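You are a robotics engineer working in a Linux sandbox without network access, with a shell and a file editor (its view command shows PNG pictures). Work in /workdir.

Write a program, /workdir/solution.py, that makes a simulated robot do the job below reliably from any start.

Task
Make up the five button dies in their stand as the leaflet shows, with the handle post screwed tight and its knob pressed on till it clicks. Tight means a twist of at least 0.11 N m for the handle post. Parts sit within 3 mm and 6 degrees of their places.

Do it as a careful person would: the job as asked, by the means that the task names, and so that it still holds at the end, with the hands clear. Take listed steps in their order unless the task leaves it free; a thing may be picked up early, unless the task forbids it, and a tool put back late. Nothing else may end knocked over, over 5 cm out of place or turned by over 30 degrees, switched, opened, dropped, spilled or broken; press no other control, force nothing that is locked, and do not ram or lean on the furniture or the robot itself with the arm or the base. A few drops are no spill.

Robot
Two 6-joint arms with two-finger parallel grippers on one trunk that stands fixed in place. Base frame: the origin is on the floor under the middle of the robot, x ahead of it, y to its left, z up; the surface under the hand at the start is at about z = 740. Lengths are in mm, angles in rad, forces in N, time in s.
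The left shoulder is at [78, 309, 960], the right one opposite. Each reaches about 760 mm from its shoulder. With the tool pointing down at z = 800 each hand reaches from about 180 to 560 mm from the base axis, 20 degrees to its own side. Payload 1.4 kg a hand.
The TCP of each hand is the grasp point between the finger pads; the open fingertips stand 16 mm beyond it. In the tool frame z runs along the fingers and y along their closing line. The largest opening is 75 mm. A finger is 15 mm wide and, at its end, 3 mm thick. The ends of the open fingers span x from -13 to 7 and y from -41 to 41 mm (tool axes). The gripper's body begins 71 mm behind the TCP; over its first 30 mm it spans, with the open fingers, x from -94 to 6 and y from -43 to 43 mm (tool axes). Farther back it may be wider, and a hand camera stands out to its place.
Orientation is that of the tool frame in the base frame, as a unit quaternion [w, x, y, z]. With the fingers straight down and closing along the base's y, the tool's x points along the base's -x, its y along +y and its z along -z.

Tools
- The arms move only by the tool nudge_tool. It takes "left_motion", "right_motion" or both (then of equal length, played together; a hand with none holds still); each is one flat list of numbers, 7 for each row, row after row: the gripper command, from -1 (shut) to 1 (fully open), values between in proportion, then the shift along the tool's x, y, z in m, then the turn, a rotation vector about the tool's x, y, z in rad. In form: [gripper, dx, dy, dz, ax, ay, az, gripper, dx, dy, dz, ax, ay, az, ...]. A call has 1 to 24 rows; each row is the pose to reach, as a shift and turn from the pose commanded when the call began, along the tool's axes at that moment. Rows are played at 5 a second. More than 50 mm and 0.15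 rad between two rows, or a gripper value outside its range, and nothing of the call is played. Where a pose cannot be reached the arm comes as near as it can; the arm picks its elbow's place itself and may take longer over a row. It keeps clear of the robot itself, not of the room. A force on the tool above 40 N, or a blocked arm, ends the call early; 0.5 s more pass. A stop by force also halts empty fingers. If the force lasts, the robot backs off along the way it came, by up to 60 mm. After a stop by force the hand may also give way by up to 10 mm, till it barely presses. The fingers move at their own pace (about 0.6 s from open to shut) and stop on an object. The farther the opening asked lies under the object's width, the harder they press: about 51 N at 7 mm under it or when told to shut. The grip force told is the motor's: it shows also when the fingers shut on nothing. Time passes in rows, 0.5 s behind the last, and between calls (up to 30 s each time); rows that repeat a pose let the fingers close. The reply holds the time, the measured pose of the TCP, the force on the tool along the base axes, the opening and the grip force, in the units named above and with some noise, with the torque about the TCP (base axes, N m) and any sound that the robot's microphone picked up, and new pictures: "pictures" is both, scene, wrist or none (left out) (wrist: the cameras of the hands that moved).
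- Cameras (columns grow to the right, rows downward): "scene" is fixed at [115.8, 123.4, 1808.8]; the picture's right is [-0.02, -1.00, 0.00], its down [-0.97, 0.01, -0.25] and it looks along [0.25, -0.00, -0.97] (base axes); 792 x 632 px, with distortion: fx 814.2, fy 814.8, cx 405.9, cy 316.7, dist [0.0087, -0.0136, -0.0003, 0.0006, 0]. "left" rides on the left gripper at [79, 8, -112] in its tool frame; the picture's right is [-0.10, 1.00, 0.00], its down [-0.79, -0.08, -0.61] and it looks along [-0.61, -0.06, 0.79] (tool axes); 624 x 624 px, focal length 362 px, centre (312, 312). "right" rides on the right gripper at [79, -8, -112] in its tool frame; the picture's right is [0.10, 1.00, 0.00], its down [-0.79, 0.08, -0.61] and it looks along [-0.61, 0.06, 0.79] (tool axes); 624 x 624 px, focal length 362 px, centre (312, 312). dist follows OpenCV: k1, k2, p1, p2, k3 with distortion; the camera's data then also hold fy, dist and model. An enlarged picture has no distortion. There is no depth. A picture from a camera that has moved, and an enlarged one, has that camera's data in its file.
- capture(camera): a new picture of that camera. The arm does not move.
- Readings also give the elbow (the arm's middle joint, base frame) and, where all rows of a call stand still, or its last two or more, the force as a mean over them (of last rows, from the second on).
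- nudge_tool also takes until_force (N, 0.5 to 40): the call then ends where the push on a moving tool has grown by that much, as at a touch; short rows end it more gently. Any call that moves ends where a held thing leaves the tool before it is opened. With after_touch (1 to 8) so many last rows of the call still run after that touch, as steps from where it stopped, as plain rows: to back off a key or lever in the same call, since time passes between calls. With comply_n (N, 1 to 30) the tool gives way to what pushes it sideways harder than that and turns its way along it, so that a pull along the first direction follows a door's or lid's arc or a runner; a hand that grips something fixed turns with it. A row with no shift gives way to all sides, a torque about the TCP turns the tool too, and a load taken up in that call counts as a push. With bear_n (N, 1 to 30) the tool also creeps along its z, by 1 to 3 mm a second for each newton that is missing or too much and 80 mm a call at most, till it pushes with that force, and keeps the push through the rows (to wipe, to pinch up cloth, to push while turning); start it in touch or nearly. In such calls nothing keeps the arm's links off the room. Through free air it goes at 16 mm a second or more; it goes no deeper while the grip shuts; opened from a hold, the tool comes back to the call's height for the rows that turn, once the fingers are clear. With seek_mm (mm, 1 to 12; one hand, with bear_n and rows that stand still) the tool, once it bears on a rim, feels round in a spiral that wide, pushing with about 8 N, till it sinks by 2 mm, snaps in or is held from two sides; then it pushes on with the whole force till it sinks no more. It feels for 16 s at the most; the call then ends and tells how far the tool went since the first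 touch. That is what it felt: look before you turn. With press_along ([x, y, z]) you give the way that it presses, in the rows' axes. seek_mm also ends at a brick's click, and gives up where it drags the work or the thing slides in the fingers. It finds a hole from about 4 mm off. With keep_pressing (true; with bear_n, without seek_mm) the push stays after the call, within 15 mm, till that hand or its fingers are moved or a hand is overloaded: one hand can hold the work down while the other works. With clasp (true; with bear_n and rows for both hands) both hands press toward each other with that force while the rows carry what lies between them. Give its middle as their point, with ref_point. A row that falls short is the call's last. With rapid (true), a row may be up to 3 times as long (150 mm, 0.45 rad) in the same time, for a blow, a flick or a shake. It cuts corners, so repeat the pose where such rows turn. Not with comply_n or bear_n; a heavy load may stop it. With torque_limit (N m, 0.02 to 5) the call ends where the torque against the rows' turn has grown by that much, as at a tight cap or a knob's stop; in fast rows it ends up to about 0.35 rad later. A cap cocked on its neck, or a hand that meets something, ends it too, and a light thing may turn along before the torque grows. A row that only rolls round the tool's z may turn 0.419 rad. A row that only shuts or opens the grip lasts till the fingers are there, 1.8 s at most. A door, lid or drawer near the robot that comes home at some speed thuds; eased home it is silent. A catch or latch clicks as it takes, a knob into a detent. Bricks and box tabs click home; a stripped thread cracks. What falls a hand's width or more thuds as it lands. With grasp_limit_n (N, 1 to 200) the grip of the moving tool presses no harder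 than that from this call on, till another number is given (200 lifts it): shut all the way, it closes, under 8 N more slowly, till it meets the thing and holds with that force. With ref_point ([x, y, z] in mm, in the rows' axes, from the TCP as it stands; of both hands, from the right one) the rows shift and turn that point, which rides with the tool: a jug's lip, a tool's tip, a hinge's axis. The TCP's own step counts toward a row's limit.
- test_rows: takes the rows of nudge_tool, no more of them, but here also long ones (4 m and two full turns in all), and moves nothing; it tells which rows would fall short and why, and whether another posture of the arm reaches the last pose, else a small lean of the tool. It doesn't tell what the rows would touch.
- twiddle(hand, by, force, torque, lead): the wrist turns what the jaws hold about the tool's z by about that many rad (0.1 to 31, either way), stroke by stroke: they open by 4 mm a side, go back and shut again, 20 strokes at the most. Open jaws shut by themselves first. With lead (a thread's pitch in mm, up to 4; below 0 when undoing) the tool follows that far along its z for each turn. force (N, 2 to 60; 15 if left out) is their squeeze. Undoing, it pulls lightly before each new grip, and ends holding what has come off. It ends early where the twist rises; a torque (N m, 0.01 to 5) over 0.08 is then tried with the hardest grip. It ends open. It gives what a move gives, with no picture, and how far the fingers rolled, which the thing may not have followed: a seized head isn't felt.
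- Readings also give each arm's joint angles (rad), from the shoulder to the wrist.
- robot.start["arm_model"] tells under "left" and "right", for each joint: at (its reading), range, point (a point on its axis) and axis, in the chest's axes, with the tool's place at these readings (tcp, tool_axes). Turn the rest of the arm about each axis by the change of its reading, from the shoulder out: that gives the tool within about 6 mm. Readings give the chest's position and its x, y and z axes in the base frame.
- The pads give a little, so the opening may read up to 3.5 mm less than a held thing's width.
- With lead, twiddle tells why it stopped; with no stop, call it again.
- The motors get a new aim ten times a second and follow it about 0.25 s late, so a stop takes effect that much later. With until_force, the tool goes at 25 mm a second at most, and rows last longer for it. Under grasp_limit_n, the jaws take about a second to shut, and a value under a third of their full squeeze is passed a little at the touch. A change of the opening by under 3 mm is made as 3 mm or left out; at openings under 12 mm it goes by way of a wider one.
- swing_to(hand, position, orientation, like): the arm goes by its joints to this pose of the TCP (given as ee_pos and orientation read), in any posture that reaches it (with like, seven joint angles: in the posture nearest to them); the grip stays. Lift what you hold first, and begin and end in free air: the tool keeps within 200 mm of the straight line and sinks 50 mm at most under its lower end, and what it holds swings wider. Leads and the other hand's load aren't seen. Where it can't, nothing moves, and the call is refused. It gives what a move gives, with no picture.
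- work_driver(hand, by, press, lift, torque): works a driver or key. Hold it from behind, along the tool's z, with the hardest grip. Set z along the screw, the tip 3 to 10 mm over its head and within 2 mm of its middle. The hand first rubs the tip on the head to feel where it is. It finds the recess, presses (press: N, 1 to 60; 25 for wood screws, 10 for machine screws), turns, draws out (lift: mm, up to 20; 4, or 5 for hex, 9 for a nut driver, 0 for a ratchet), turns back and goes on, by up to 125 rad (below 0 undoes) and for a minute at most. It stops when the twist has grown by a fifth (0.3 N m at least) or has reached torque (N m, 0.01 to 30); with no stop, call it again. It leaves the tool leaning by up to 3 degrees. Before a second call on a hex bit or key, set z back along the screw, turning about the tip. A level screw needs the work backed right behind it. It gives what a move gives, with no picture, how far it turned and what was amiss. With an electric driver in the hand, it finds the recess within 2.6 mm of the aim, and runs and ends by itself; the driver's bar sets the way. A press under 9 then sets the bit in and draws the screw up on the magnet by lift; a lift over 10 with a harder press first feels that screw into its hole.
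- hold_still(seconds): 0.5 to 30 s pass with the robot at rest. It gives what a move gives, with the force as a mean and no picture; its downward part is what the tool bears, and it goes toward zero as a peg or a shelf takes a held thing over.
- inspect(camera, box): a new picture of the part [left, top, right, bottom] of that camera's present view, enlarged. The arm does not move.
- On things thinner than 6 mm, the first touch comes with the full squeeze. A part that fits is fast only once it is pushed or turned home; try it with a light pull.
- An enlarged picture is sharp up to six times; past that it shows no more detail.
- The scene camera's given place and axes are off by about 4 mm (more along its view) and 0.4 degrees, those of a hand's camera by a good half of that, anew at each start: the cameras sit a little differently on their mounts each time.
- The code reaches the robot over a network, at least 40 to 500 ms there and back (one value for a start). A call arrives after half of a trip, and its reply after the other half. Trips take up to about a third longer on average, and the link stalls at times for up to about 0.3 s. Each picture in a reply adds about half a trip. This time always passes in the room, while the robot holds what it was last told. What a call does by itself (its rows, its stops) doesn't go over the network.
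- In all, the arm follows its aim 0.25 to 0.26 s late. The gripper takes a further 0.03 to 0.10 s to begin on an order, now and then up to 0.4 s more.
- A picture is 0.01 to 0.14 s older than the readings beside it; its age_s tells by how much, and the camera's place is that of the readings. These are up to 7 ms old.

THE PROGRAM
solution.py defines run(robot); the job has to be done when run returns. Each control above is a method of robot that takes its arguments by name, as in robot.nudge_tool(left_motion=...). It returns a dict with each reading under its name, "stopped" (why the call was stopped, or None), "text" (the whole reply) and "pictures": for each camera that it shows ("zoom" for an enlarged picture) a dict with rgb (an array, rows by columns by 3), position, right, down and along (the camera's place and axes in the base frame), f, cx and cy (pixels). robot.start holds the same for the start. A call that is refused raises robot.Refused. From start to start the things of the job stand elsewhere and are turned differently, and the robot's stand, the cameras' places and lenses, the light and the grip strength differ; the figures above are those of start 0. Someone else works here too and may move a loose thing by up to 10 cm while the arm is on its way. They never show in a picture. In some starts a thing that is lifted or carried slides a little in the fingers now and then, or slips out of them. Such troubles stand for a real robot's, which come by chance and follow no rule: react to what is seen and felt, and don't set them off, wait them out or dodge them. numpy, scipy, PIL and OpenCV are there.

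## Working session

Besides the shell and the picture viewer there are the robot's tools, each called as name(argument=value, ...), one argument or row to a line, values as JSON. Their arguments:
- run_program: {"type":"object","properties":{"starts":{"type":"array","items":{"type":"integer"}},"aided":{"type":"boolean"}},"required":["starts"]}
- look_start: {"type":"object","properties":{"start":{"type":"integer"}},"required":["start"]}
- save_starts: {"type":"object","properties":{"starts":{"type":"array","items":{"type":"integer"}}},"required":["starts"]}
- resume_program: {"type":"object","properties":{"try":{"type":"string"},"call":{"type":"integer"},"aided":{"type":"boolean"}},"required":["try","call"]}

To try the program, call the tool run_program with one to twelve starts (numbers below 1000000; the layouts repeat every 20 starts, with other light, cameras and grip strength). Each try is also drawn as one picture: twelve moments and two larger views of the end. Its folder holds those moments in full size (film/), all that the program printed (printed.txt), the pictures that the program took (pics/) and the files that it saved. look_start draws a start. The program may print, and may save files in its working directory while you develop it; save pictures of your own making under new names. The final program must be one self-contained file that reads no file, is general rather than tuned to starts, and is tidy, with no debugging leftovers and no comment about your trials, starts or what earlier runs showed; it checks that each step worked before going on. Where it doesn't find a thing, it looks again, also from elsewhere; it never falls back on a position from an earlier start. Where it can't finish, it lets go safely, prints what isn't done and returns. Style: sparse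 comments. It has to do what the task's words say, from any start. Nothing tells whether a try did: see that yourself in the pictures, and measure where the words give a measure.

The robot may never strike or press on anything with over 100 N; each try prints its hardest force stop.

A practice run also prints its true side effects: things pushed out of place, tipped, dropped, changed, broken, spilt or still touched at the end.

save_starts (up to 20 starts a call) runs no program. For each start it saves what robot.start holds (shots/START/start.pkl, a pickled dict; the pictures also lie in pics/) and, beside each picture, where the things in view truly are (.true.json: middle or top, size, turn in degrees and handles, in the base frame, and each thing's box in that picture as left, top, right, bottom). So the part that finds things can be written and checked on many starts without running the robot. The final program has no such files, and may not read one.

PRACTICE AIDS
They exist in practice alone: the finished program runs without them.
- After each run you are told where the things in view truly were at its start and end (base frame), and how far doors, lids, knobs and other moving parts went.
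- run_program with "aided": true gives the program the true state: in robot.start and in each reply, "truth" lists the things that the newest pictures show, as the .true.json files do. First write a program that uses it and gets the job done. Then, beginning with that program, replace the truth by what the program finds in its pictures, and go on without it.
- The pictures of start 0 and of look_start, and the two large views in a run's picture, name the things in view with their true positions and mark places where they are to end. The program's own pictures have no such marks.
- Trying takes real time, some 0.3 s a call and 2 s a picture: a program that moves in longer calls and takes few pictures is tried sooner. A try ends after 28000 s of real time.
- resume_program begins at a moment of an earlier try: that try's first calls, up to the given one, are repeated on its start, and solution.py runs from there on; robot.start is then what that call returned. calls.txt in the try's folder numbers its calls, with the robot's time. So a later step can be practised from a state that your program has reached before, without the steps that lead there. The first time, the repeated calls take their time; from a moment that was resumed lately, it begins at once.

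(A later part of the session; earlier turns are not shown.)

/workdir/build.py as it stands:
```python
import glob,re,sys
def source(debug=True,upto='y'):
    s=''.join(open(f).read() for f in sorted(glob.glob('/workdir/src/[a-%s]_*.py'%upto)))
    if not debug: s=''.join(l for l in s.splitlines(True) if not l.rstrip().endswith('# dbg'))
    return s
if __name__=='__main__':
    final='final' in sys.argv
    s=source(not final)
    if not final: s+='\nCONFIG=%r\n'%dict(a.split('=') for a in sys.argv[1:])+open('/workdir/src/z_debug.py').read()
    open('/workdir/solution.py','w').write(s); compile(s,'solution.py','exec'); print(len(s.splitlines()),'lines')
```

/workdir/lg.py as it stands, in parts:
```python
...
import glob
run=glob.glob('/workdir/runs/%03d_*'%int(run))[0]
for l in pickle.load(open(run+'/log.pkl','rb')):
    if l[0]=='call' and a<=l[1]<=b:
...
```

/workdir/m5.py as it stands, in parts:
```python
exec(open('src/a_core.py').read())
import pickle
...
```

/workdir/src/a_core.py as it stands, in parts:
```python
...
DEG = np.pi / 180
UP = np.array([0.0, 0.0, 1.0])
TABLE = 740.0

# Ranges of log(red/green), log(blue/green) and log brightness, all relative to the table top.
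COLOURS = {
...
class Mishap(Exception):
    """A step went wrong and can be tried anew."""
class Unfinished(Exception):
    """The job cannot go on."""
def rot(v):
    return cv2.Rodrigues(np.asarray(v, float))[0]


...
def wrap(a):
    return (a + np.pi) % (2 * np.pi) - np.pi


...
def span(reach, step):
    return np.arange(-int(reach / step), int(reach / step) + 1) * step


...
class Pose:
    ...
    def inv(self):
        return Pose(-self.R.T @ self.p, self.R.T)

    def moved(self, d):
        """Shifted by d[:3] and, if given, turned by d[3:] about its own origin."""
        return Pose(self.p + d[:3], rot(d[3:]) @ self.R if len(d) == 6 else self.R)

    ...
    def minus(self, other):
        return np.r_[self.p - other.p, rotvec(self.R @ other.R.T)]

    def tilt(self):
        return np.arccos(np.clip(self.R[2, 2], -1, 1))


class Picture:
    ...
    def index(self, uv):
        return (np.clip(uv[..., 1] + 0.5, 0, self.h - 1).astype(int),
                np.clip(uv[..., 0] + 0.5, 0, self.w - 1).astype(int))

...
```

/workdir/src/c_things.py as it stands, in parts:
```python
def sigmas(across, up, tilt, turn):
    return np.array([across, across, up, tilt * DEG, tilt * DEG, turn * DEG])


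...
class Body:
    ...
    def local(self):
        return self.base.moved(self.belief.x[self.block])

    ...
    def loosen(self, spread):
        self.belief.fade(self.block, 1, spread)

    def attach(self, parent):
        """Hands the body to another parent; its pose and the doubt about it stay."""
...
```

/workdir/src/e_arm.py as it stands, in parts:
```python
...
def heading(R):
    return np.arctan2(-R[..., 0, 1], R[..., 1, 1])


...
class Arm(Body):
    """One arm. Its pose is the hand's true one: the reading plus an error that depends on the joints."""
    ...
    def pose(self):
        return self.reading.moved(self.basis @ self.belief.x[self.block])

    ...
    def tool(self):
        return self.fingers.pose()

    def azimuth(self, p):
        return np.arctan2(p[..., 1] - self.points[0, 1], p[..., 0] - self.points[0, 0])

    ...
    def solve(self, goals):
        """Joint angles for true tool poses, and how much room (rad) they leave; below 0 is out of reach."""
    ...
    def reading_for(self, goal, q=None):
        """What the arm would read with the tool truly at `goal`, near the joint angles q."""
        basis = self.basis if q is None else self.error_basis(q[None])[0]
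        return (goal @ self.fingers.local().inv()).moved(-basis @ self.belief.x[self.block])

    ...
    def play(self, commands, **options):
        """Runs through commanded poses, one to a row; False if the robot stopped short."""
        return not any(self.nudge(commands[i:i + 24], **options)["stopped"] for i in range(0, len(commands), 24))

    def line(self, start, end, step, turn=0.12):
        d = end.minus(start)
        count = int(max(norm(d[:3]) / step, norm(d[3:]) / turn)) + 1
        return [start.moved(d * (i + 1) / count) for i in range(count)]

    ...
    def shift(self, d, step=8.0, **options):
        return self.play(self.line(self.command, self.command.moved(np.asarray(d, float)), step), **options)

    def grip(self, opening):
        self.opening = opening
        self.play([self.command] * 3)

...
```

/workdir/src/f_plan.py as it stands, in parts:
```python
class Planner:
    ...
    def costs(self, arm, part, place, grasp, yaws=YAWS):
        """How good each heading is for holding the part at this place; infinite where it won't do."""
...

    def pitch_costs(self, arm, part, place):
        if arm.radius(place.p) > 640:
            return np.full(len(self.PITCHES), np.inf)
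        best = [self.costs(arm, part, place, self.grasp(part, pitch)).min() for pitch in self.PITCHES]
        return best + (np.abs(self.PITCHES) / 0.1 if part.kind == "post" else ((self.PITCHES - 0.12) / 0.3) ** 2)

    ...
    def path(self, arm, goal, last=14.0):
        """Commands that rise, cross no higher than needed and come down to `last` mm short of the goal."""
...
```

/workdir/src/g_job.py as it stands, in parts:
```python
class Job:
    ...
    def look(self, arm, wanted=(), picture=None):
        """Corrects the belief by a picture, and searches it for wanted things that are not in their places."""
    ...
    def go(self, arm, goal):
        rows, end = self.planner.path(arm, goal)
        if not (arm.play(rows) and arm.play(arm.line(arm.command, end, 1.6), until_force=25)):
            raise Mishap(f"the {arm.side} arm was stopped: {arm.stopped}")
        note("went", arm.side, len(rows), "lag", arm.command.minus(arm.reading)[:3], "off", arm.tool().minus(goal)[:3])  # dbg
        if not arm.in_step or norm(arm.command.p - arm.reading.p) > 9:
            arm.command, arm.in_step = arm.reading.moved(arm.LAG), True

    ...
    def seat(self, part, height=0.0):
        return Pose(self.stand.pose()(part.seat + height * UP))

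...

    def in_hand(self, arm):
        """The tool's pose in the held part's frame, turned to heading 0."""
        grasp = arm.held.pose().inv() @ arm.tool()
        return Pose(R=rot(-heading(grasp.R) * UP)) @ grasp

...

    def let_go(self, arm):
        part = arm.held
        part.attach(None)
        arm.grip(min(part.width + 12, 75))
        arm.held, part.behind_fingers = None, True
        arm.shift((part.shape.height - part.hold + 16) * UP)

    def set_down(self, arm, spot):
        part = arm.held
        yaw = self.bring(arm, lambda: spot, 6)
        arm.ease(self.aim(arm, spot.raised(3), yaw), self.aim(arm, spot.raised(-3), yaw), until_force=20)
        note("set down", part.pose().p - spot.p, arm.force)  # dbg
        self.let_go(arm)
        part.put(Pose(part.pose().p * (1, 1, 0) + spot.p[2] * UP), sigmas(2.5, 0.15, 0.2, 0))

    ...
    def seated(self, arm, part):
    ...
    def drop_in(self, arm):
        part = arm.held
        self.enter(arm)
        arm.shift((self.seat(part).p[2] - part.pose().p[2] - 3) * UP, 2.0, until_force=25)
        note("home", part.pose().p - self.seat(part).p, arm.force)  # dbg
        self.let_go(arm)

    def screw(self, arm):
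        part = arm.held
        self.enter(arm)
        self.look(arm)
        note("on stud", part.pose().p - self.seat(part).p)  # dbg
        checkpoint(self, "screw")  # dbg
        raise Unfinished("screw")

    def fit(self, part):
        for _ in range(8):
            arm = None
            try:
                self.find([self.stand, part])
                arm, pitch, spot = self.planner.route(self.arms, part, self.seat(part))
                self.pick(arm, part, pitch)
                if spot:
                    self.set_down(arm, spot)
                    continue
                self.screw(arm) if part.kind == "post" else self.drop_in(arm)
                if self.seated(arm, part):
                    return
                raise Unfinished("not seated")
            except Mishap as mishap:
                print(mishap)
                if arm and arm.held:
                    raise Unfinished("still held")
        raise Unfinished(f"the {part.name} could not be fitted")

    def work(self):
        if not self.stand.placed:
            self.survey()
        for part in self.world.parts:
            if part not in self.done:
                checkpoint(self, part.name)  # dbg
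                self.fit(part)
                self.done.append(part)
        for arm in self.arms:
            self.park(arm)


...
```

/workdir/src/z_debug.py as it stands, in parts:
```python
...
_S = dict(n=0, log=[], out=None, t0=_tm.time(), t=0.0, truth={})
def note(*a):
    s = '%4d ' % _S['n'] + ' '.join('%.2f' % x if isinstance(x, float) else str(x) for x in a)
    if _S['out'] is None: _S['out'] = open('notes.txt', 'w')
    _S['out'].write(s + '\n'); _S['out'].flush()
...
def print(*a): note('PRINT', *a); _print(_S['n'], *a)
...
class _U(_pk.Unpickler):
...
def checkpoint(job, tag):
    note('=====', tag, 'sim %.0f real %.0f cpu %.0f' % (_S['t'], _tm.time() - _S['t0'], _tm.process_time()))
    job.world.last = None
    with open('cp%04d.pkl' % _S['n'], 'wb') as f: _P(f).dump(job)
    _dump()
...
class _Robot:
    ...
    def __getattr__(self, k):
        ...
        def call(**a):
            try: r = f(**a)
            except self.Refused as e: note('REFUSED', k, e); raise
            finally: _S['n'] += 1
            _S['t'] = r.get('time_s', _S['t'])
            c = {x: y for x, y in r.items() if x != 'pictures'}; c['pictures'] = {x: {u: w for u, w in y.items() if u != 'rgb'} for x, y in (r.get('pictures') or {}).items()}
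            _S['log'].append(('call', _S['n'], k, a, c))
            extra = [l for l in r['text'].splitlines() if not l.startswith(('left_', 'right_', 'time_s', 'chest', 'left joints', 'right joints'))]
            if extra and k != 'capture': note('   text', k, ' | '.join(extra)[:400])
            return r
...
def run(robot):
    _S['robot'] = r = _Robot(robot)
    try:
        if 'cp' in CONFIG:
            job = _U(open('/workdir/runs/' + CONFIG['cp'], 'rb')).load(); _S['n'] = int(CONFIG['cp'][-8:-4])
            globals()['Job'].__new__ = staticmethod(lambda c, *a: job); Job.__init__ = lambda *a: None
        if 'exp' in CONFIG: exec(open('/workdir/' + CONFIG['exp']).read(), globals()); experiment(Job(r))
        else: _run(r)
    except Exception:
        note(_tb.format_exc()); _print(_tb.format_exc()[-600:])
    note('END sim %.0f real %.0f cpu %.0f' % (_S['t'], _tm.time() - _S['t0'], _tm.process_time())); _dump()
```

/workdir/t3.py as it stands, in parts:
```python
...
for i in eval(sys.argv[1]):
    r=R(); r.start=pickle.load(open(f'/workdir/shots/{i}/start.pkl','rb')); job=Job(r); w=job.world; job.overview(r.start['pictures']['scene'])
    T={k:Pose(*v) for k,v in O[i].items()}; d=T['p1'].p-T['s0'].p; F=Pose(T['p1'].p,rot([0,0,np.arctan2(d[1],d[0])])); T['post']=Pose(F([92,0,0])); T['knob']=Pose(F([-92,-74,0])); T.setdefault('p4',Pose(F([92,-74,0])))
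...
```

```bash
cd /workdir && grep -v room runs/011*/notes.txt | cut -c1-260
```

```text
  57 down post [ 0.81 -0.02  4.47] tilt 0.38 stand [366.23 141.3  740.04] 31.82 F [ 4.1 -1.2  1.8] T [-0.05 -0.04 -0.03] gap 24.20 lag [-0.45 -1.2  -5.88 -0.01  0.    0.  ] roll -0.05
  58 look left stand:82 tray:82/0.1 post:78 a3:60 [-0.3  0.2  0.4] [-0.   0.1 -0. ]
  58 seen post [0.28 0.16 4.77] tilt 0.28 stand [366.23 141.29 740.04] 31.82 F [-0.1  0.5  1.9] T [-0.08 -0.03 -0.01] gap 24.20 lag [-0.35 -1.2  -5.78 -0.01  0.    0.  ] roll -0.05
  58 grasp [ 2.28  0.08 50.54] [ 0.01 -0.01 -1.  ]
  59 turned post [-0.12  0.32  4.51] tilt 0.26 stand [366.23 141.29 740.04] 31.82 F [-0.9  1.   4.1] T [ 0.   -0.11  0.03] gap 24.20 lag [ 0.47 -0.23 -5.31 -0.    0.   -0.01] roll -0.38
  60 turned post [-0.26  0.21  4.03] tilt 0.31 stand [366.23 141.29 740.04] 31.82 F [ 3.4 -0.7  4.3] T [-0.05  0.05  0.06] gap 24.40 lag [ 0.57 -0.09 -4.81 -0.    0.   -0.01] roll -0.73
  61 turned post [-0.49  1.02  3.45] tilt 0.31 stand [366.23 141.29 740.04] 31.82 F [ 1.6 -0.7  2.7] T [-0.22 -0.35  0.06] gap 24.40 lag [ 0.65 -0.81 -4.21 -0.01  0.   -0.01] roll -1.09
  62 turned post [-0.25  1.59  2.77] tilt 0.28 stand [366.23 141.29 740.04] 31.82 F [ 0.3 -0.8  2. ] T [-0.18 -0.43  0.16] gap 24.40 lag [ 0.18 -1.39 -3.5  -0.01 -0.   -0.02] roll -1.46
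  63 look left stand:84 tray:87/0.1 post:79 [ 0.1 -1.1  1.8] [-0.2 -0.2  0. ]
  63 seen post [0.04 0.4  4.87] tilt 0.24 stand [366.16 141.75 740.04] 31.80 F [-1.3 -0.7  1.6] T [-0.16 -0.4   0.06] gap 24.40 lag [ 0.28 -1.39 -3.3  -0.01 -0.   -0.02] roll -1.46
  64 ===== x sim 183 real 22 cpu 1
  68 look left stand:80 tray:55/0.1 post:80/0.6 [-0.9 -4.4  2. ] [0.  0.3 0.3]
  68 gripped post [-0.04  0.21  4.52] tilt 0.09 stand [365.75 141.51 740.03] 32.13 F [0.8 0.  0.1] T [-0.01 -0.01  0.  ] gap 24.60 lag [ 1.85  0.66  0.96 -0.   -0.01  0.  ] roll 1.48
  68 grasp [-4.99 -0.11 50.57] [-0.    0.01 -1.  ]
  69 turned post [ 1.7  -1.09  4.67] tilt 0.77 stand [365.75 141.51 740.03] 32.13 F [ 4.2 -1.6  2.4] T [ 0.05 -0.06  0.09] gap 24.60 lag [-1.34  1.12 -5.53  0.01  0.   -0.01] roll 0.73
  70 turned post [ 1.07 -1.2   4.26] tilt 0.78 stand [365.75 141.51 740.03] 32.13 F [-1.1  0.5  2.2] T [-0.01 -0.07  0.06] gap 24.60 lag [-0.87  0.78 -4.89  0.01  0.   -0.01] roll 0.01
  71 turned post [ 0.05 -1.45  3.82] tilt 0.66 stand [365.75 141.51 740.03] 32.13 F [ 1.5 -0.2  1.3] T [-0.15 -0.02  0.1 ] gap 24.60 lag [-0.06  0.93 -4.4   0.01 -0.   -0.01] roll -0.72
  72 turned post [0.52 0.64 2.52] tilt 0.29 stand [365.75 141.51 740.03] 32.13 F [ 1.4 -0.5  2.3] T [-0.14  0.14  0.08] gap 24.60 lag [-0.25 -0.52 -3.18 -0.    0.   -0.01] roll -1.48
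  73 look left stand:83 tray:84/0.1 post:81 [-0.4 -0.3  1.1] [-0.   0.1  0.1]
  73 seen post [-0.17  0.24  3.59] tilt 0.45 stand [365.74 141.71 740.03] 31.76 F [ 1.8 -0.3  2.5] T [-0.08  0.15  0.04] gap 24.60 lag [-0.25 -0.52 -3.18 -0.    0.   -0.01] roll -1.48
  74 ===== x sim 209 real 56 cpu 3
  78 look left stand:81 tray:63/0.1 post:77/0.6 [-0.7 -1.6  0.2] [0.1 0.1 0.1]
  78 gripped post [-0.09  0.24  3.79] tilt 0.03 stand [365.59 141.61 740.03] 32.14 F [ 2.5 -1.5 -0.5] T [ 0.04  0.11 -0.03] gap 24.60 lag [ 0.65  0.39  1.57  0.   -0.01  0.  ] roll 1.47
  78 grasp [-1.72 -0.12 47.31] [-0.    0.01 -1.  ]
  79 turned post [ 1.05 -2.17  4.12] tilt 0.88 stand [365.59 141.61 740.03] 32.14 F [ 6.  -1.6  1.2] T [0.18 0.06 0.11] gap 24.40 lag [-0.6   2.04 -6.06  0.01  0.   -0.01] roll 0.72
  80 turned post [ 1.   -2.2   4.07] tilt 0.86 stand [365.59 141.61 740.03] 32.14 F [ 1.  -1.4  2.9] T [-0.02  0.06  0.06] gap 24.40 lag [-0.78  1.68 -5.92  0.01  0.   -0.01] roll 0.00
  81 turned post [ 0.07 -1.05  3.73] tilt 0.52 stand [365.59 141.61 740.03] 32.14 F [ 1.4 -0.9  3.3] T [-0.13 -0.05  0.08] gap 24.40 lag [-0.24  0.76 -5.61  0.01 -0.   -0.01] roll -0.72
  82 turned post [0.69 0.43 2.88] tilt 0.13 stand [365.59 141.61 740.03] 32.14 F [ 3.9 -2.4  2.7] T [-0.01  0.08  0.08] gap 24.40 lag [-0.73 -0.34 -4.78 -0.   -0.   -0.01] roll -1.48
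  83 look left stand:84 tray:87/0.1 post:78 [-0.5 -0.2  0.4] [0.  0.  0.1]
  83 seen post [-0.05  0.27  3.3 ] tilt 0.34 stand [365.69 141.98 740.03] 31.76 F [ 2.5 -0.5  3.3] T [-0.1   0.11  0.04] gap 24.40 lag [-0.53 -0.54 -4.58 -0.   -0.   -0.01] roll -1.48
  84 ===== x sim 234 real 86 cpu 4
  88 look left stand:81 tray:69/0.1 post:82 [-0.5 -0.8  0.3] [-0.  0. -0.]
  88 gripped post [-0.04  0.19  3.4 ] tilt 0.04 stand [365.61 141.68 740.03] 32.11 F [ 1.7 -1.3 -0.4] T [0.03 0.09 0.  ] gap 24.60 lag [ 0.15  0.11  0.88 -0.   -0.01  0.  ] roll 1.47
  88 grasp [-0.17 -0.13 48.49] [-0.    0.01 -1.  ]
  89 turned post [ 0.81 -1.66  3.56] tilt 0.77 stand [365.61 141.68 740.03] 32.11 F [-0.8  1.2  2.6] T [0.14 0.23 0.09] gap 24.60 lag [-0.34  1.35 -5.85  0.01  0.01 -0.01] roll 0.72
  90 turned post [ 0.85 -2.53  3.97] tilt 0.88 stand [365.61 141.68 740.03] 32.11 F [ 6.8 -2.8  3.3] T [0.07 0.18 0.11] gap 24.40 lag [-0.6   1.88 -6.15  0.01  0.   -0.01] roll 0.00
  91 turned post [ 0.06 -1.33  3.34] tilt 0.21 stand [365.61 141.68 740.03] 32.11 F [-2.6  1.9  2.5] T [-0.22  0.13  0.13] gap 24.40 lag [-0.07  1.19 -5.53  0.   -0.   -0.01] roll -0.72
  92 turned post [0.32 0.41 2.73] tilt 0.10 stand [365.61 141.68 740.03] 32.11 F [ 1.8 -0.9  4.3] T [-0.09  0.1   0.07] gap 24.40 lag [-0.4  -0.41 -4.92 -0.   -0.   -0.01] roll -1.47
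  93 look left stand:83 tray:87/0.1 post:81 [-0.2 -0.1  0.2] [-0. -0.  0.]
  93 seen post [0.01 0.37 3.06] tilt 0.16 stand [365.82 142.02 740.03] 31.88 F [ 1.7 -0.8  3.7] T [-0.04  0.09  0.06] gap 24.40 lag [-0.4  -0.51 -4.82 -0.   -0.   -0.01] roll -1.47
  94 ===== x sim 259 real 116 cpu 5
  98 look left stand:81 tray:73/0.1 post:82 [-0.2 -0.4  0.1] [-0.1  0.  -0.1]
  98 gripped post [-0.05  0.17  2.94] tilt 0.08 stand [365.64 141.56 740.03] 32.09 F [-0.2  0.5 -0.2] T [-0.01  0.   -0.02] gap 24.60 lag [ 0.26  0.4   0.39 -0.   -0.    0.  ] roll 1.46
  98 grasp [ 0.05 -0.15 49.16] [-0.    0.01 -1.  ]
  99 turned post [ 0.8  -1.45  3.05] tilt 0.77 stand [365.64 141.56 740.03] 32.09 F [-1.6 -0.4  2.2] T [0.28 0.28 0.05] gap 24.60 lag [-0.65  0.96 -5.52  0.01  0.   -0.02] roll 0.72
 100 turned post [ 0.57 -2.05  3.18] tilt 0.74 stand [365.64 141.56 740.03] 32.09 F [-4.   2.3  2.1] T [-0.11 -0.11  0.05] gap 24.60 lag [-0.42  1.45 -5.6   0.01  0.   -0.01] roll 0.00
 101 turned post [-0.06 -0.96  2.97] tilt 0.34 stand [365.64 141.56 740.03] 32.09 F [-3.2  1.2  2.3] T [-0.2  -0.16  0.14] gap 24.40 lag [-0.16  0.83 -5.41  0.   -0.01 -0.01] roll -0.71
 102 turned post [ 0.2  -0.02  2.28] tilt 0.10 stand [365.64 141.56 740.03] 32.09 F [ 2.8 -2.3  2.5] T [0.03 0.14 0.09] gap 24.40 lag [-0.22 -0.07 -4.71  0.   -0.   -0.01] roll -1.48
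 103 look left stand:84 tray:87/0.1 post:81 [-0.1  0.2  0.2] [ 0.1  0.1 -0. ]
 103 seen post [-0.05  0.34  2.24] tilt 0.27 stand [365.66 141.95 740.03] 31.86 F [ 1.  -0.2  3. ] T [-0.07  0.16  0.06] gap 24.40 lag [-0.12 -0.27 -4.51  0.   -0.   -0.01] roll -1.48
 104 ===== x sim 284 real 146 cpu 6
 108 look left stand:81 tray:70/0.1 post:81 [-0.3 -0.6  0.1] [-0.  -0.  -0.1]
 108 gripped post [-0.06  0.19  2.22] tilt 0.05 stand [365.47 141.53 740.03] 32.01 F [ 0.1 -0.3 -0.9] T [ 0.04 -0.04  0.  ] gap 24.60 lag [0.4  0.19 1.24 0.   0.   0.  ] roll 1.47
 108 grasp [-0.3  -0.05 48.23] [-0. -0. -1.]
 109 turned post [ 1.16 -1.52  2.33] tilt 0.71 stand [365.47 141.53 740.03] 32.01 F [0.  0.1 4.3] T [0.3  0.22 0.06] gap 24.60 lag [-0.78  1.24 -5.61  0.01  0.01 -0.02] roll 0.72
 110 turned post [ 1.31 -2.06  2.45] tilt 0.76 stand [365.47 141.53 740.03] 32.01 F [ 1.9 -1.4  3.5] T [-0.06 -0.07  0.06] gap 24.60 lag [-0.99  1.52 -5.68  0.01  0.01 -0.01] roll -0.01
 111 turned post [ 0.24 -1.27  2.13] tilt 0.32 stand [365.47 141.53 740.03] 32.01 F [ 0.2 -0.9  3.9] T [-0.21 -0.24  0.05] gap 24.40 lag [-0.3   1.04 -5.38  0.   -0.   -0.01] roll -0.72
 112 turned post [0.48 0.36 1.44] tilt 0.17 stand [365.47 141.53 740.03] 32.01 F [ 2.8 -1.1  4.2] T [-0.04  0.12  0.04] gap 24.40 lag [-0.38 -0.49 -4.69  0.    0.   -0.01] roll -1.48
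 113 look left stand:83 tray:87/0.1 post:82 [-0.3 -0.1  0.2] [0.1 0.  0. ]
 113 seen post [0.01 0.35 1.67] tilt 0.22 stand [365.54 141.93 740.03] 31.88 F [ 2.1 -0.7  2.9] T [-0.05  0.15  0.02] gap 24.40 lag [-0.28 -0.59 -4.59  0.    0.   -0.01] roll -1.48
 114 ===== x sim 308 real 178 cpu 7
 118 look left stand:81 tray:76/0.1 post:81 [-0.2 -0.1  0.1] [-0.  0. -0.]
 118 gripped post [-0.06  0.14  1.65] tilt 0.08 stand [365.43 141.54 740.03] 32.04 F [ 1.3 -0.7  0.4] T [-0.03  0.04 -0.03] gap 24.40 lag [-0.04 -0.44  1.72  0.    0.    0.  ] roll 1.46
 118 grasp [ 1.11 -0.01 47.78] [-0. -0. -1.]
 119 turned post [ 0.6  -2.    1.82] tilt 0.71 stand [365.43 141.54 740.03] 32.04 F [-0.6  0.9  3.2] T [0.18 0.26 0.07] gap 24.40 lag [-0.41  1.45 -5.71  0.01  0.   -0.02] roll 0.72
 120 turned post [ 0.7  -1.86  1.91] tilt 0.54 stand [365.43 141.54 740.03] 32.04 F [-0.4  0.   2.7] T [-0.02 -0.03  0.07] gap 24.40 lag [-0.45  1.45 -5.74  0.01  0.   -0.01] roll -0.00
 121 turned post [ 0.12 -1.02  1.71] tilt 0.45 stand [365.43 141.54 740.03] 32.04 F [ 3.9 -1.9  2.5] T [ 0.05 -0.05  0.1 ] gap 24.40 lag [-0.34  0.74 -5.53  0.01 -0.01 -0.01] roll -0.72
 122 turned post [0.64 0.31 1.01] tilt 0.14 stand [365.43 141.54 740.03] 32.04 F [-0.6 -0.9  3.3] T [-0.26 -0.37  0.  ] gap 24.40 lag [-0.59 -0.44 -4.83  0.    0.   -0.02] roll -1.47
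 123 look left stand:84 tray:86/0.1 post:81 [-0.4 -0.1  0.1] [ 0. -0. -0.]
 123 seen post [0.03 0.34 1.14] tilt 0.20 stand [365.51 141.88 740.03] 31.89 F [ 0.7 -0.9  2.9] T [-0.21 -0.24  0.05] gap 24.40 lag [-0.59 -0.54 -4.83  0.    0.   -0.02] roll -1.47
 124 ===== x sim 333 real 207 cpu 8
 128 look left stand:82 tray:70/0.1 post:80 [-0.1 -0.3 -0. ] [-0. -0. -0.]
 128 gripped post [-0.06  0.16  1.03] tilt 0.07 stand [365.39 141.52 740.02] 32.04 F [-1.5 -0.3  1. ] T [-0.03  0.05 -0.03] gap 24.40 lag [ 0.44  0.02  1.56  0.   -0.    0.  ] roll 1.47
 128 grasp [ 0.4  -0.03 47.95] [-0.  0. -1.]
 129 turned post [ 1.28 -1.55  1.11] tilt 0.62 stand [365.39 141.52 740.02] 32.04 F [ 1.7 -1.1  3.2] T [0.12 0.16 0.07] gap 24.40 lag [-0.94  1.24 -5.42  0.01  0.01 -0.01] roll 0.72
 130 turned post [ 0.73 -2.27  1.23] tilt 0.69 stand [365.39 141.52 740.02] 32.04 F [ 2.2 -1.9  4.3] T [0.1  0.03 0.1 ] gap 24.40 lag [-0.55  1.72 -5.55  0.01  0.   -0.01] roll 0.00
 131 turned post [ 0.03 -1.01  0.73] tilt 0.30 stand [365.39 141.52 740.02] 32.04 F [-4.9  2.5  2.8] T [-0.07 -0.05  0.1 ] gap 24.40 lag [-0.09  0.77 -5.08  0.   -0.   -0.01] roll -0.72
 132 turned post [-0.13  0.3   0.35] tilt 0.35 stand [365.39 141.52 740.02] 32.04 F [0.8 0.  2.3] T [-0.26 -0.31  0.02] gap 24.40 lag [-0.15 -0.24 -4.7  -0.   -0.01 -0.02] roll -1.46
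 133 look left stand:84 post:80 [ 0.1 -0.   0.1] [ 0.1 -0.   0. ]
 133 seen post [0.02 0.33 0.46] tilt 0.22 stand [365.61 141.79 740.02] 31.95 F [ 0.3 -0.6  3.4] T [-0.23 -0.17  0.04] gap 24.40 lag [-0.15 -0.24 -4.6  -0.   -0.01 -0.02] roll -1.46
 134 ===== x sim 358 real 237 cpu 9
 138 look left stand:81 tray:75/0.1 post:80 [ 0.1 -0.3 -0. ] [-0.1 -0.  -0. ]
 138 gripped post [-0.05  0.14  0.35] tilt 0.09 stand [365.4  141.37 740.02] 32.01 F [ 0.8 -0.6  1.1] T [-0.05  0.01  0.  ] gap 24.60 lag [ 0.34  0.3   1.24 -0.   -0.    0.  ] roll 1.47
 138 grasp [ 0.15 -0.03 48.24] [-0. -0. -1.]
 139 turned post [ 1.39 -1.53  0.92] tilt 0.63 stand [365.4  141.37 740.02] 32.01 F [ 4.3 -0.8  3.1] T [0.29 0.37 0.09] gap 24.60 lag [-1.19  1.18 -5.92  0.01  0.01 -0.01] roll 0.72
 140 turned post [ 1.19 -1.8   1.13] tilt 0.61 stand [365.4  141.37 740.02] 32.01 F [ 4.1 -3.2  1.4] T [0.09 0.17 0.26] gap 24.40 lag [-1.    1.34 -6.13  0.01  0.   -0.03] roll 0.02
 141    text nudge_tool stopped in row 4 (left hand): the torque grew by the amount asked; the commanded pose is now the measured one
 141 turned post [ 1.   -2.12  1.27] tilt 0.77 stand [365.4  141.37 740.02] 32.01 F [-0.7  1.5  0.1] T [ 0.04  0.19 -0.03] gap 24.40 lag [0. 0. 0. 0. 0. 0.] roll -0.10
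 142 look left stand:82 tray:81/0.1 post:78 a3:69/0.4 [-0.4  1.3 -1. ] [ 0.1 -0.1  0.1]
 142 seen post [-0.03  0.2   0.1 ] tilt 0.19 stand [365.48 141.36 740.03] 32.02 F [-0.8  1.1  0. ] T [0.   0.08 0.06] gap 24.40 lag [-0.3  0.   0.2  0.   0.   0. ] roll -0.10
 143 ===== x sim 380 real 262 cpu 10
 143 END sim 380 real 262 cpu 10
```

```bash
cd /workdir && cat > e2.py <<'E'
def experiment(job):
    arm=job.arms[0]; part=job.world.parts[0]; R=job.robot; stand=job.stand
    def rep(tag):
        note(tag,'stand',stand.pose().p,heading(stand.pose().R@np.diag([-1,1,-1]))/DEG,'F',arm.force,'T',arm.torque,'gap',arm.gap,'lag',arm.command.minus(arm.reading)[5]*100, 'roll',arm.q[5]*100)
    arm.grip(0); job.look(arm)
    part.attach(arm); arm.held,part.behind_fingers=part,False
    grasp=job.in_hand(arm); y=heading(arm.tool().R)
    for k in range(24):
        ys=y-0.025*k-np.array([.0125,.025,.025,.025,.025,.025])
        goals=[Pose(job.seat(part,0).p,rot(a*UP))@grasp for a in ys]
        q,room=arm.solve(goals)
        arm.play([arm.reading_for(g,qq).moved(arm.LAG-3*UP) for g,qq in zip(goals,q)])
        if k%3==2:
            stand.loosen(sigmas(2,0,0,3)); job.look(arm)
        rep('turned %d'%k)
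E
python3 build.py cp=011_start0/cp0143.pkl exp=e2.py; tail -3 runs/011_start0/calls.txt; head -3 runs/011_start0/calls.txt
```

```text
1381 lines
141 376.2 s nudge_tool
142 377.3 s nudge_tool
143 379.6 s nudge_tool
1 8.7 s nudge_tool
2 11.6 s nudge_tool
3 12.6 s nudge_tool
```

resume_program(
  try="011_start0",
  call=143,
)

```text
start 0: the program ran to its end; ended at 445 s after 34 calls; force stops 0; side effects: die post is still touched; picture: runs/012_start0/film.png
truly, at the start (base frame, mm): die stand middle [375.0, 142.0, 759.0], turned -130.0 degrees; smallest anvil middle [302.0, 375.0, 758.0], turned -90.0 degrees; smallest brass sleeve middle [285.0, -100.0, 759.0], turned -92.0 degrees; yellow plunger middle [464.0, -255.0, 762.0], turned -92.0 degrees; small anvil middle [377.0, -104.0, 758.0], turned -92.0 degrees; small brass sleeve middle [393.0, 449.0, 759.0], turned -90.0 degrees; green plunger middle [485.0, 524.0, 762.0], turned -90.0 degrees; medium anvil middle [394.0, 375.0, 758.0], turned -90.0 degrees; medium brass sleeve middle [469.0, -107.0, 759.0], turned -92.0 degrees; red plunger middle [393.0, 523.0, 762.0], turned -90.0 degrees; large anvil middle [372.0, -252.0, 758.0], turned -92.0 degrees; large brass sleeve middle [301.0, 449.0, 759.0], turned -90.0 degrees; blue plunger middle [374.0, -178.0, 762.0], turned -92.0 degrees; largest anvil middle [485.0, 450.0, 758.0], turned -90.0 degrees; largest brass sleeve middle [282.0, -174.0, 759.0], turned -92.0 degrees; black plunger middle [486.0, 376.0, 762.0], turned -90.0 degrees
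truly, at the end (base frame, mm): die stand middle [374.0, 142.0, 759.0], turned -130.0 degrees; smallest anvil middle [302.0, 375.0, 758.0], turned -90.0 degrees; smallest brass sleeve middle [285.0, -100.0, 759.0], turned -92.0 degrees; yellow plunger middle [464.0, -255.0, 762.0], turned -92.0 degrees; small anvil middle [377.0, -104.0, 758.0], turned -92.0 degrees; small brass sleeve middle [393.0, 449.0, 759.0], turned -90.0 degrees; green plunger middle [485.0, 524.0, 762.0], turned -90.0 degrees; medium anvil middle [394.0, 375.0, 758.0], turned -90.0 degrees; medium brass sleeve middle [469.0, -107.0, 759.0], turned -92.0 degrees; red plunger middle [393.0, 523.0, 762.0], turned -90.0 degrees; large anvil middle [372.0, -252.0, 758.0], turned -92.0 degrees; large brass sleeve middle [301.0, 449.0, 759.0], turned -90.0 degrees; blue plunger middle [374.0, -178.0, 762.0], turned -92.0 degrees; largest anvil middle [485.0, 450.0, 758.0], turned -90.0 degrees; largest brass sleeve middle [282.0, -174.0, 759.0], turned -92.0 degrees; black plunger middle [486.0, 376.0, 762.0], turned -90.0 degrees
```

```bash
cd /workdir && grep -v room runs/012*/notes.txt | cut -c1-260
```

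```text
 145 look left stand:82 tray:80/0.1 post:85 a3:56/0.4 [-0.1 -0.6  0.3] [-0.   0.  -0.1]
 146 turned 0 stand [365.51 141.21 740.03] 32.00 F [ 0.7 -1.1  2.7] T [ 0.05 -0.02  0.2 ] gap 24.40 lag -1.87 roll -10.80
 147 turned 1 stand [365.51 141.21 740.03] 32.00 F [ 1.9 -0.5  3.7] T [ 0.1  -0.09  0.28] gap 24.40 lag -3.74 roll -11.50
 149 look left stand:82 tray:70/0.1 post:79 a3:59/0.4 [0.4 0.4 0. ] [0.  0.  0.3]
 149 turned 2 stand [365.74 140.56 740.03] 31.92 F [ 0.4 -1.4  2.6] T [0.08 0.05 0.5 ] gap 24.40 lag -5.86 roll -11.90
 150 turned 3 stand [365.74 140.56 740.03] 31.92 F [ 1.  -0.4  3.9] T [ 0.06 -0.06  0.64] gap 24.40 lag -7.77 roll -12.90
 151 turned 4 stand [365.74 140.56 740.03] 31.92 F [2.3 0.2 3.9] T [-0.03  0.07  0.64] gap 24.60 lag -7.36 roll -15.40
 153 look left stand:82 tray:75/0.1 post:78 [-0.   0.3 -0. ] [-0.   0.1  0.1]
 153 turned 5 stand [365.63 140.72 740.03] 31.84 F [0.6 0.  3.1] T [0.03 0.02 0.57] gap 24.60 lag -6.43 roll -18.30
 154 turned 6 stand [365.63 140.72 740.03] 31.84 F [ 1.5 -1.7  3.7] T [ 0.15 -0.02  0.52] gap 24.80 lag -6.29 roll -20.90
 155 turned 7 stand [365.63 140.72 740.03] 31.84 F [ 0.7 -0.5  3.2] T [0.   0.01 0.5 ] gap 24.80 lag -5.73 roll -23.60
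 157 look left stand:82 tray:79/0.1 post:73 s4:97/0.2 [ 0.1  0.3 -0.1] [ 0. -0.  0.]
 157 turned 8 stand [365.69 141.04 740.03] 31.97 F [ 1.3 -0.9  2.3] T [-0.08  0.1   0.45] gap 24.80 lag -5.69 roll -25.80
 158 turned 9 stand [365.69 141.04 740.03] 31.97 F [-1.5  0.6  2.8] T [-0.07 -0.06  0.39] gap 24.80 lag -5.18 roll -28.80
 159 turned 10 stand [365.69 141.04 740.03] 31.97 F [ 1.3 -0.6  2.5] T [-0.09  0.12  0.4 ] gap 24.80 lag -4.25 roll -31.60
 161 look left stand:82 tray:77/0.1 post:75 s4:84/0.3 [-0.1  0.3  0. ] [-0.1  0.1 -0.2]
 161 turned 11 stand [365.51 141.11 740.03] 31.92 F [ 1.7 -0.5  2.3] T [0.01 0.01 0.33] gap 24.80 lag -4.05 roll -34.20
 162 turned 12 stand [365.51 141.11 740.03] 31.92 F [ 2.1 -0.4  3.2] T [-0.14  0.1   0.28] gap 24.80 lag -3.40 roll -36.50
 163 turned 13 stand [365.51 141.11 740.03] 31.92 F [-0.5  0.8  3.4] T [-0.03 -0.03  0.25] gap 24.60 lag -3.30 roll -38.90
 165 look left stand:83 tray:83/0.1 post:76 s4:88/0.2 [-0.1  0.2  0.1] [ 0.1 -0.  -0.1]
 165 turned 14 stand [365.62 141.29 740.04] 31.89 F [0.6 0.3 3.3] T [-0.15  0.09  0.22] gap 24.60 lag -2.84 roll -41.50
 166 turned 15 stand [365.62 141.29 740.04] 31.89 F [-1.1  0.8  2.1] T [-0.09 -0.01  0.1 ] gap 24.60 lag -1.65 roll -44.90
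 167 turned 16 stand [365.62 141.29 740.04] 31.89 F [-1.  -0.6  2.2] T [-0.09  0.04  0.09] gap 24.40 lag -1.64 roll -46.90
 169 look left stand:83 tray:86/0.1 post:74 [ 0.2 -0.   0. ] [-0.1 -0.   0.1]
 169 turned 17 stand [365.87 141.32 740.04] 31.92 F [ 0.8 -0.6  2.7] T [-0.05  0.05  0.18] gap 24.40 lag -1.90 roll -48.90
 170 turned 18 stand [365.87 141.32 740.04] 31.92 F [0.1 0.2 1.5] T [-0.04  0.01  0.22] gap 24.40 lag -3.25 roll -50.30
 171 turned 19 stand [365.87 141.32 740.04] 31.92 F [-0.5  0.7  2.1] T [-0.08 -0.01  0.33] gap 24.20 lag -4.13 roll -51.80
 173 look left stand:83 tray:86/0.1 post:73 [-0.   0.1 -0. ] [0. 0. 0.]
 173 turned 20 stand [365.82 141.35 740.04] 31.99 F [ 3.2 -1.1  3.1] T [-0.06  0.15  0.39] gap 24.20 lag -5.02 roll -53.20
 174 turned 21 stand [365.82 141.35 740.04] 31.99 F [ 1.3 -0.1  1.9] T [-0.04  0.14  0.47] gap 24.40 lag -5.44 roll -55.00
 175 turned 22 stand [365.82 141.35 740.04] 31.99 F [-0.4  0.2  3.5] T [-0.02 -0.08  0.51] gap 24.40 lag -6.16 roll -56.50
 177 look left stand:83 tray:85/0.1 post:71 [ 0.2  0.1 -0. ] [ 0.1 -0.1  0.1]
 177 turned 23 stand [365.9  141.38 740.04] 31.97 F [-0.5 -1.6  1.9] T [ 0.03 -0.14  0.63] gap 24.40 lag -7.21 roll -58.10
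 177 END sim 444 real 322 cpu 4
```

```bash
cd /workdir && python3 - <<'E'
p='src/g_job.py'; s=open(p).read()
a=s.index('    def screw(self, arm):'); b=s.index('    def fit(self, part):')
s=s[:a]+'''    def take_hold(self, arm, part):
        """Shuts the fingers on a part that stands between them and sees how it sits."""
        arm.grip(0)
        note("gap", arm.gap, part.width)  # dbg
        if not -4.5 < arm.gap - part.width < 1.5:
            arm.grip(min(part.width + 18, 75))
            arm.shift((part.shape.height - part.hold + 14) * UP)
            raise Mishap(f"the fingers missed the {part.name}")
        arm.held, part.behind_fingers = part, False
        if part.parent is None:
            part.loosen(sigmas(1.2, 0.2, 1.5, 0))
        self.look(arm)
        part.attach(arm)
        part.loosen(sigmas(0.15, 0.15, 0.4, 0.4))
        note("in hand", (arm.tool().inv() @ part.pose())(part.hold * UP), (arm.tool().inv() @ part.pose()).R[:, 2])  # dbg

    def swivel(self, arm, grasp, foot, yaw, press=0.0, step=0.13, **options):
        """Turns the hand to a heading about the upright axis through `foot`."""
        middle = arm.azimuth(foot.p)
        first = middle + wrap(heading(arm.tool().R) - middle)
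        yaws = np.linspace(first, yaw, int(abs(yaw - first) / step) + 2)[1:]
        goals = [Pose(foot.p, rot(a * UP)) @ grasp for a in yaws]
        rows = [arm.command]
        for goal, q in zip(goals, arm.solve(goals)[0]):
            rows += arm.line(rows[-1], arm.reading_for(goal, q).moved(arm.LAG - press * UP), 30, 0.145)
        return arm.play(rows[1:], **options)

    def tight(self, arm, post):
        """Twists in small steps; True once the wrist bears well over the twist asked for."""
        grasp, foot, yaw = self.in_hand(arm), post.pose(), heading(arm.tool().R)
        yaw = arm.azimuth(foot.p) + wrap(yaw - arm.azimuth(foot.p))
        for i in range(1, 15):
            self.swivel(arm, grasp, foot, yaw - 0.03 * i, 2.0)
            arm.play([arm.command] * 3)
            note("twist", arm.torque, arm.command.minus(arm.reading)[5] * 100)  # dbg
            if arm.torque[2] > TWIST + 0.16:
                return True
        return False

    def screw(self, arm):
        post, stand = arm.held, self.stand
        self.enter(arm)
        arm.shift(-5 * UP, 1.5)
        grasp = self.planner.grasp(post, 0)
        for stroke in range(16):
            foot = self.seat(post, stand.pose().inv()(post.pose().p)[2] - post.seat[2])
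            first, last = self.planner.stroke(arm, post, foot, grasp)
            if not arm.held:
                self.swivel(arm, grasp, foot, first)
                self.take_hold(arm, post)
            stopped = not self.swivel(arm, self.in_hand(arm), foot, last, 3.0, torque_limit=0.22)
            post.attach(stand)
            post.loosen(sigmas(0.5, 1.5, 1, 0))
            stand.loosen(sigmas(1.5, 0, 0, 2))
            self.look(arm)
            height = post.local().p[2] - post.seat[2]
            note("stroke", stroke, first, last, stopped, post.local().p - post.seat, post.local().tilt() / DEG, arm.torque)  # dbg
            if stopped and height < 1.2 and self.tight(arm, post):
                return self.let_go(arm, post)
            arm.grip(post.width + 20)
            arm.held, post.behind_fingers = None, True
        raise Unfinished("the post does not come tight")

'''+s[b:]
a=s.index('        arm.grip(0)\n        note("gap"'); b=s.index('    def in_hand(self, arm):')
s=s[:a]+'        self.take_hold(arm, part)\n\n'+s[b:]
s=s.replace('''    def let_go(self, arm):
        part = arm.held
        part.attach(None)
''','''    def let_go(self, arm, part):
        part.attach(None)
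        arm.command = arm.command
''').replace("self.let_go(arm)","self.let_go(arm, part)").replace("        arm.command = arm.command\n","")
s=s.replace('''        self.let_go(arm, part)

    def take_hold''','''        self.let_go(arm, part)

    def take_hold''')
s=s.replace('''self.screw(arm) if part.kind == "post" else self.drop_in(arm)
''','''self.screw(arm) if part.kind == "post" else self.drop_in(arm)
''')
s=s.replace('''                checkpoint(self, part.name)  # dbg
''','''                checkpoint(self, part.name)  # dbg
                if part.kind == "knob": raise Unfinished("knob")  # dbg
''')
open(p,'w').write(s)
p='src/f_plan.py'; s=open(p).read()
s=s.replace('''    def pitch_costs(''','''    def stroke(self, arm, part, place, grasp):
        """The headings between which the hand can turn the part clockwise in one go."""
        yaws = arm.azimuth(place.p) + span(1.8, 0.15)
        free = np.isfinite(self.costs(arm, part, place, grasp, yaws))
        longest = max(np.split(np.arange(len(yaws)), np.flatnonzero(np.diff(free)) + 1), key=lambda run: free[run].sum())
        return yaws[longest[-1]], yaws[longest[0]]

    def pitch_costs(''')
open(p,'w').write(s)
p='src/a_core.py'; s=open(p).read()
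s=s.replace("TABLE = 740.0\n","TABLE = 740.0\nTWIST = 0.11\n")
open(p,'w').write(s)
E
cat > e1.py <<'E'
def experiment(job):
    arm=job.arms[0]; part=arm.held
    enter=job.enter; job.enter=lambda a:None
    job.screw(arm); del job.enter
    note(job.seated(arm,part)); job.done.append(part)
    job.work()
E
python3 build.py cp=009_start0/cp0056.pkl exp=e1.py
cat > replay.py <<'E'
"""replay(run, n): job state just before the look of call n, by replaying logged replies from the nearest checkpoint"""
import os; os.environ['OPENBLAS_NUM_THREADS']='1'
import glob,pickle,sys,numpy as np,build
from PIL import Image
def load(cwd='/workdir/v/rp'):
    os.makedirs(cwd,exist_ok=True); os.chdir(cwd)
    import types; m=types.ModuleType('sol'); sys.modules['sol']=m
    exec(compile(build.source(True)+'\nCONFIG={}\n'+open('/workdir/src/z_debug.py').read(),'sol','exec'),m.__dict__); return m
class Stop(BaseException): pass
class Fake:
    class Refused(Exception): pass
    def __init__(s,run,n,stop):
        s.dir=run; s.n=n; s.stop=stop
        s.calls={l[1]:l for l in pickle.load(open(run+'/log.pkl','rb')) if l[0]=='call'}
        s.off=min(s.calls)-1; s.start=None
        if os.path.exists(run+'/start.pkl'): s.start=pickle.load(open(run+'/start.pkl','rb'))
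    def __getattr__(s,k):
        def f(**a):
            s.n+=1
            if s.n>s.stop or s.n not in s.calls: raise Stop
            l=s.calls[s.n]; r=dict(l[4]); r['pictures']={}
            if bool(a.get('pictures'))!=bool(l[3].get('pictures')) or k!=l[2]: print('DIVERGED at',s.n,k,l[2])
            for c,d in l[4]['pictures'].items():
                fs=[f for n in (s.n,s.n-s.off) for f in glob.glob('%s/pics/%03d_%s.png'%(s.dir,n,c))]
                r['pictures'][c]=dict(d,rgb=np.array(Image.open(fs[0]).convert('RGB')))
            return r
        return f
def replay(m,run,n,hook=None):
    run=glob.glob('/workdir/runs/%03d_*'%run)[0]
    cps=[int(f[-8:-4]) for f in glob.glob(run+'/cp*.pkl')]; k=max([c for c in cps if c<n],default=0)
    r=m._Robot(Fake(run,k,n)); m._S['robot']=r; m._S['n']=k
    job=m._U(open(run+'/cp%04d.pkl'%k,'rb')).load() if k else m.Job(r)
    pic=m.Arm.picture; out={}
    def picture(arm,data=None):
        p=pic(arm,data)
        if m._S['n']==n and hook is None: out.update(arm=arm,picture=p); raise Stop
        return p
    m.Arm.picture=picture
    try: job.work()
    except Stop: pass
    m.Arm.picture=pic
    return job,out.get('arm'),out.get('picture')
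E
python3 - <<'E'
p='/workdir/src/z_debug.py'; s=open(p).read()
s=s.replace("    _S['robot'] = r = _Robot(robot)\n","    _S['robot'] = r = _Robot(robot)\n    _pk.dump(dict(robot.start), open('start.pkl', 'wb'))\n")
open(p,'w').write(s)
E
python3 build.py cp=009_start0/cp0056.pkl exp=e1.py; ls runs/011_start0/pics | head -5
```

```text
1432 lines
1433 lines
077_left.json
077_left.png
079_left.json
079_left.png
085_left.json
```

resume_program(
  try="009_start0",
  call=56,
)

```text
start 0: the program ran to its end; ended at 1489 s after 497 calls; force stops 0; side effects: none; picture: runs/013_start0/film.png
truly, at the start (base frame, mm): die stand middle [375.0, 142.0, 759.0], turned -130.0 degrees; smallest anvil middle [302.0, 375.0, 758.0], turned -90.0 degrees; smallest brass sleeve middle [285.0, -100.0, 759.0], turned -92.0 degrees; yellow plunger middle [464.0, -255.0, 762.0], turned -92.0 degrees; small anvil middle [377.0, -104.0, 758.0], turned -92.0 degrees; small brass sleeve middle [393.0, 449.0, 759.0], turned -90.0 degrees; green plunger middle [485.0, 524.0, 762.0], turned -90.0 degrees; medium anvil middle [394.0, 375.0, 758.0], turned -90.0 degrees; medium brass sleeve middle [469.0, -107.0, 759.0], turned -92.0 degrees; red plunger middle [393.0, 523.0, 762.0], turned -90.0 degrees; large anvil middle [372.0, -252.0, 758.0], turned -92.0 degrees; large brass sleeve middle [301.0, 449.0, 759.0], turned -90.0 degrees; blue plunger middle [374.0, -178.0, 762.0], turned -92.0 degrees; largest anvil middle [485.0, 450.0, 758.0], turned -90.0 degrees; largest brass sleeve middle [282.0, -174.0, 759.0], turned -92.0 degrees; black plunger middle [486.0, 376.0, 762.0], turned -90.0 degrees
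truly, at the end (base frame, mm): die stand middle [374.0, 142.0, 759.0], turned -130.0 degrees; smallest brass sleeve middle [358.0, 204.0, 793.0], turned -111.0 degrees; yellow plunger middle [359.0, 203.0, 813.0], turned 28.0 degrees; small brass sleeve middle [310.0, 146.0, 793.0], turned -180.0 degrees; green plunger middle [310.0, 146.0, 812.0], turned -121.0 degrees; medium brass sleeve middle [350.0, 83.0, 793.0], turned -62.0 degrees; red plunger middle [350.0, 83.0, 813.0], turned -137.0 degrees; large brass sleeve middle [424.0, 102.0, 793.0], turned -165.0 degrees; blue plunger middle [424.0, 101.0, 813.0], turned -2.0 degrees; largest brass sleeve middle [428.0, 176.0, 793.0], turned -17.0 degrees; black plunger middle [428.0, 176.0, 813.0], turned -105.0 degrees; handle post middle [374.0, 142.0, 814.0], turned -15.0 degrees; handle knob middle [280.0, -248.0, 759.0], turned -92.0 degrees; cream die tray middle [393.0, 449.0, 746.0], turned -90.0 degrees; leaflet middle [656.0, 52.0, 873.0], turned -93.0 degrees; grey die tray middle [374.0, -178.0, 746.0], turned -92.0 degrees
359 the yellow sleeve slipped out of the fingers
Traceback (most recent call last):
  File "solution.py", line 1429, in run
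    if 'exp' in CONFIG: exec(open('/workdir/' + CONFIG['exp']).read(), globals()); experiment(Job(r))
                                                                                   ~~~~~~~~~~^^^^^^^^
  File "<string>", line 6, in experiment
  File "solution.py", line 1362, in work
    if part.kind == "knob": raise Unfinished("knob")  # dbg
                            ^^^^^^^^^^^^^^^^^^^^^^^^
<run_path>.Unfinished: knob
```

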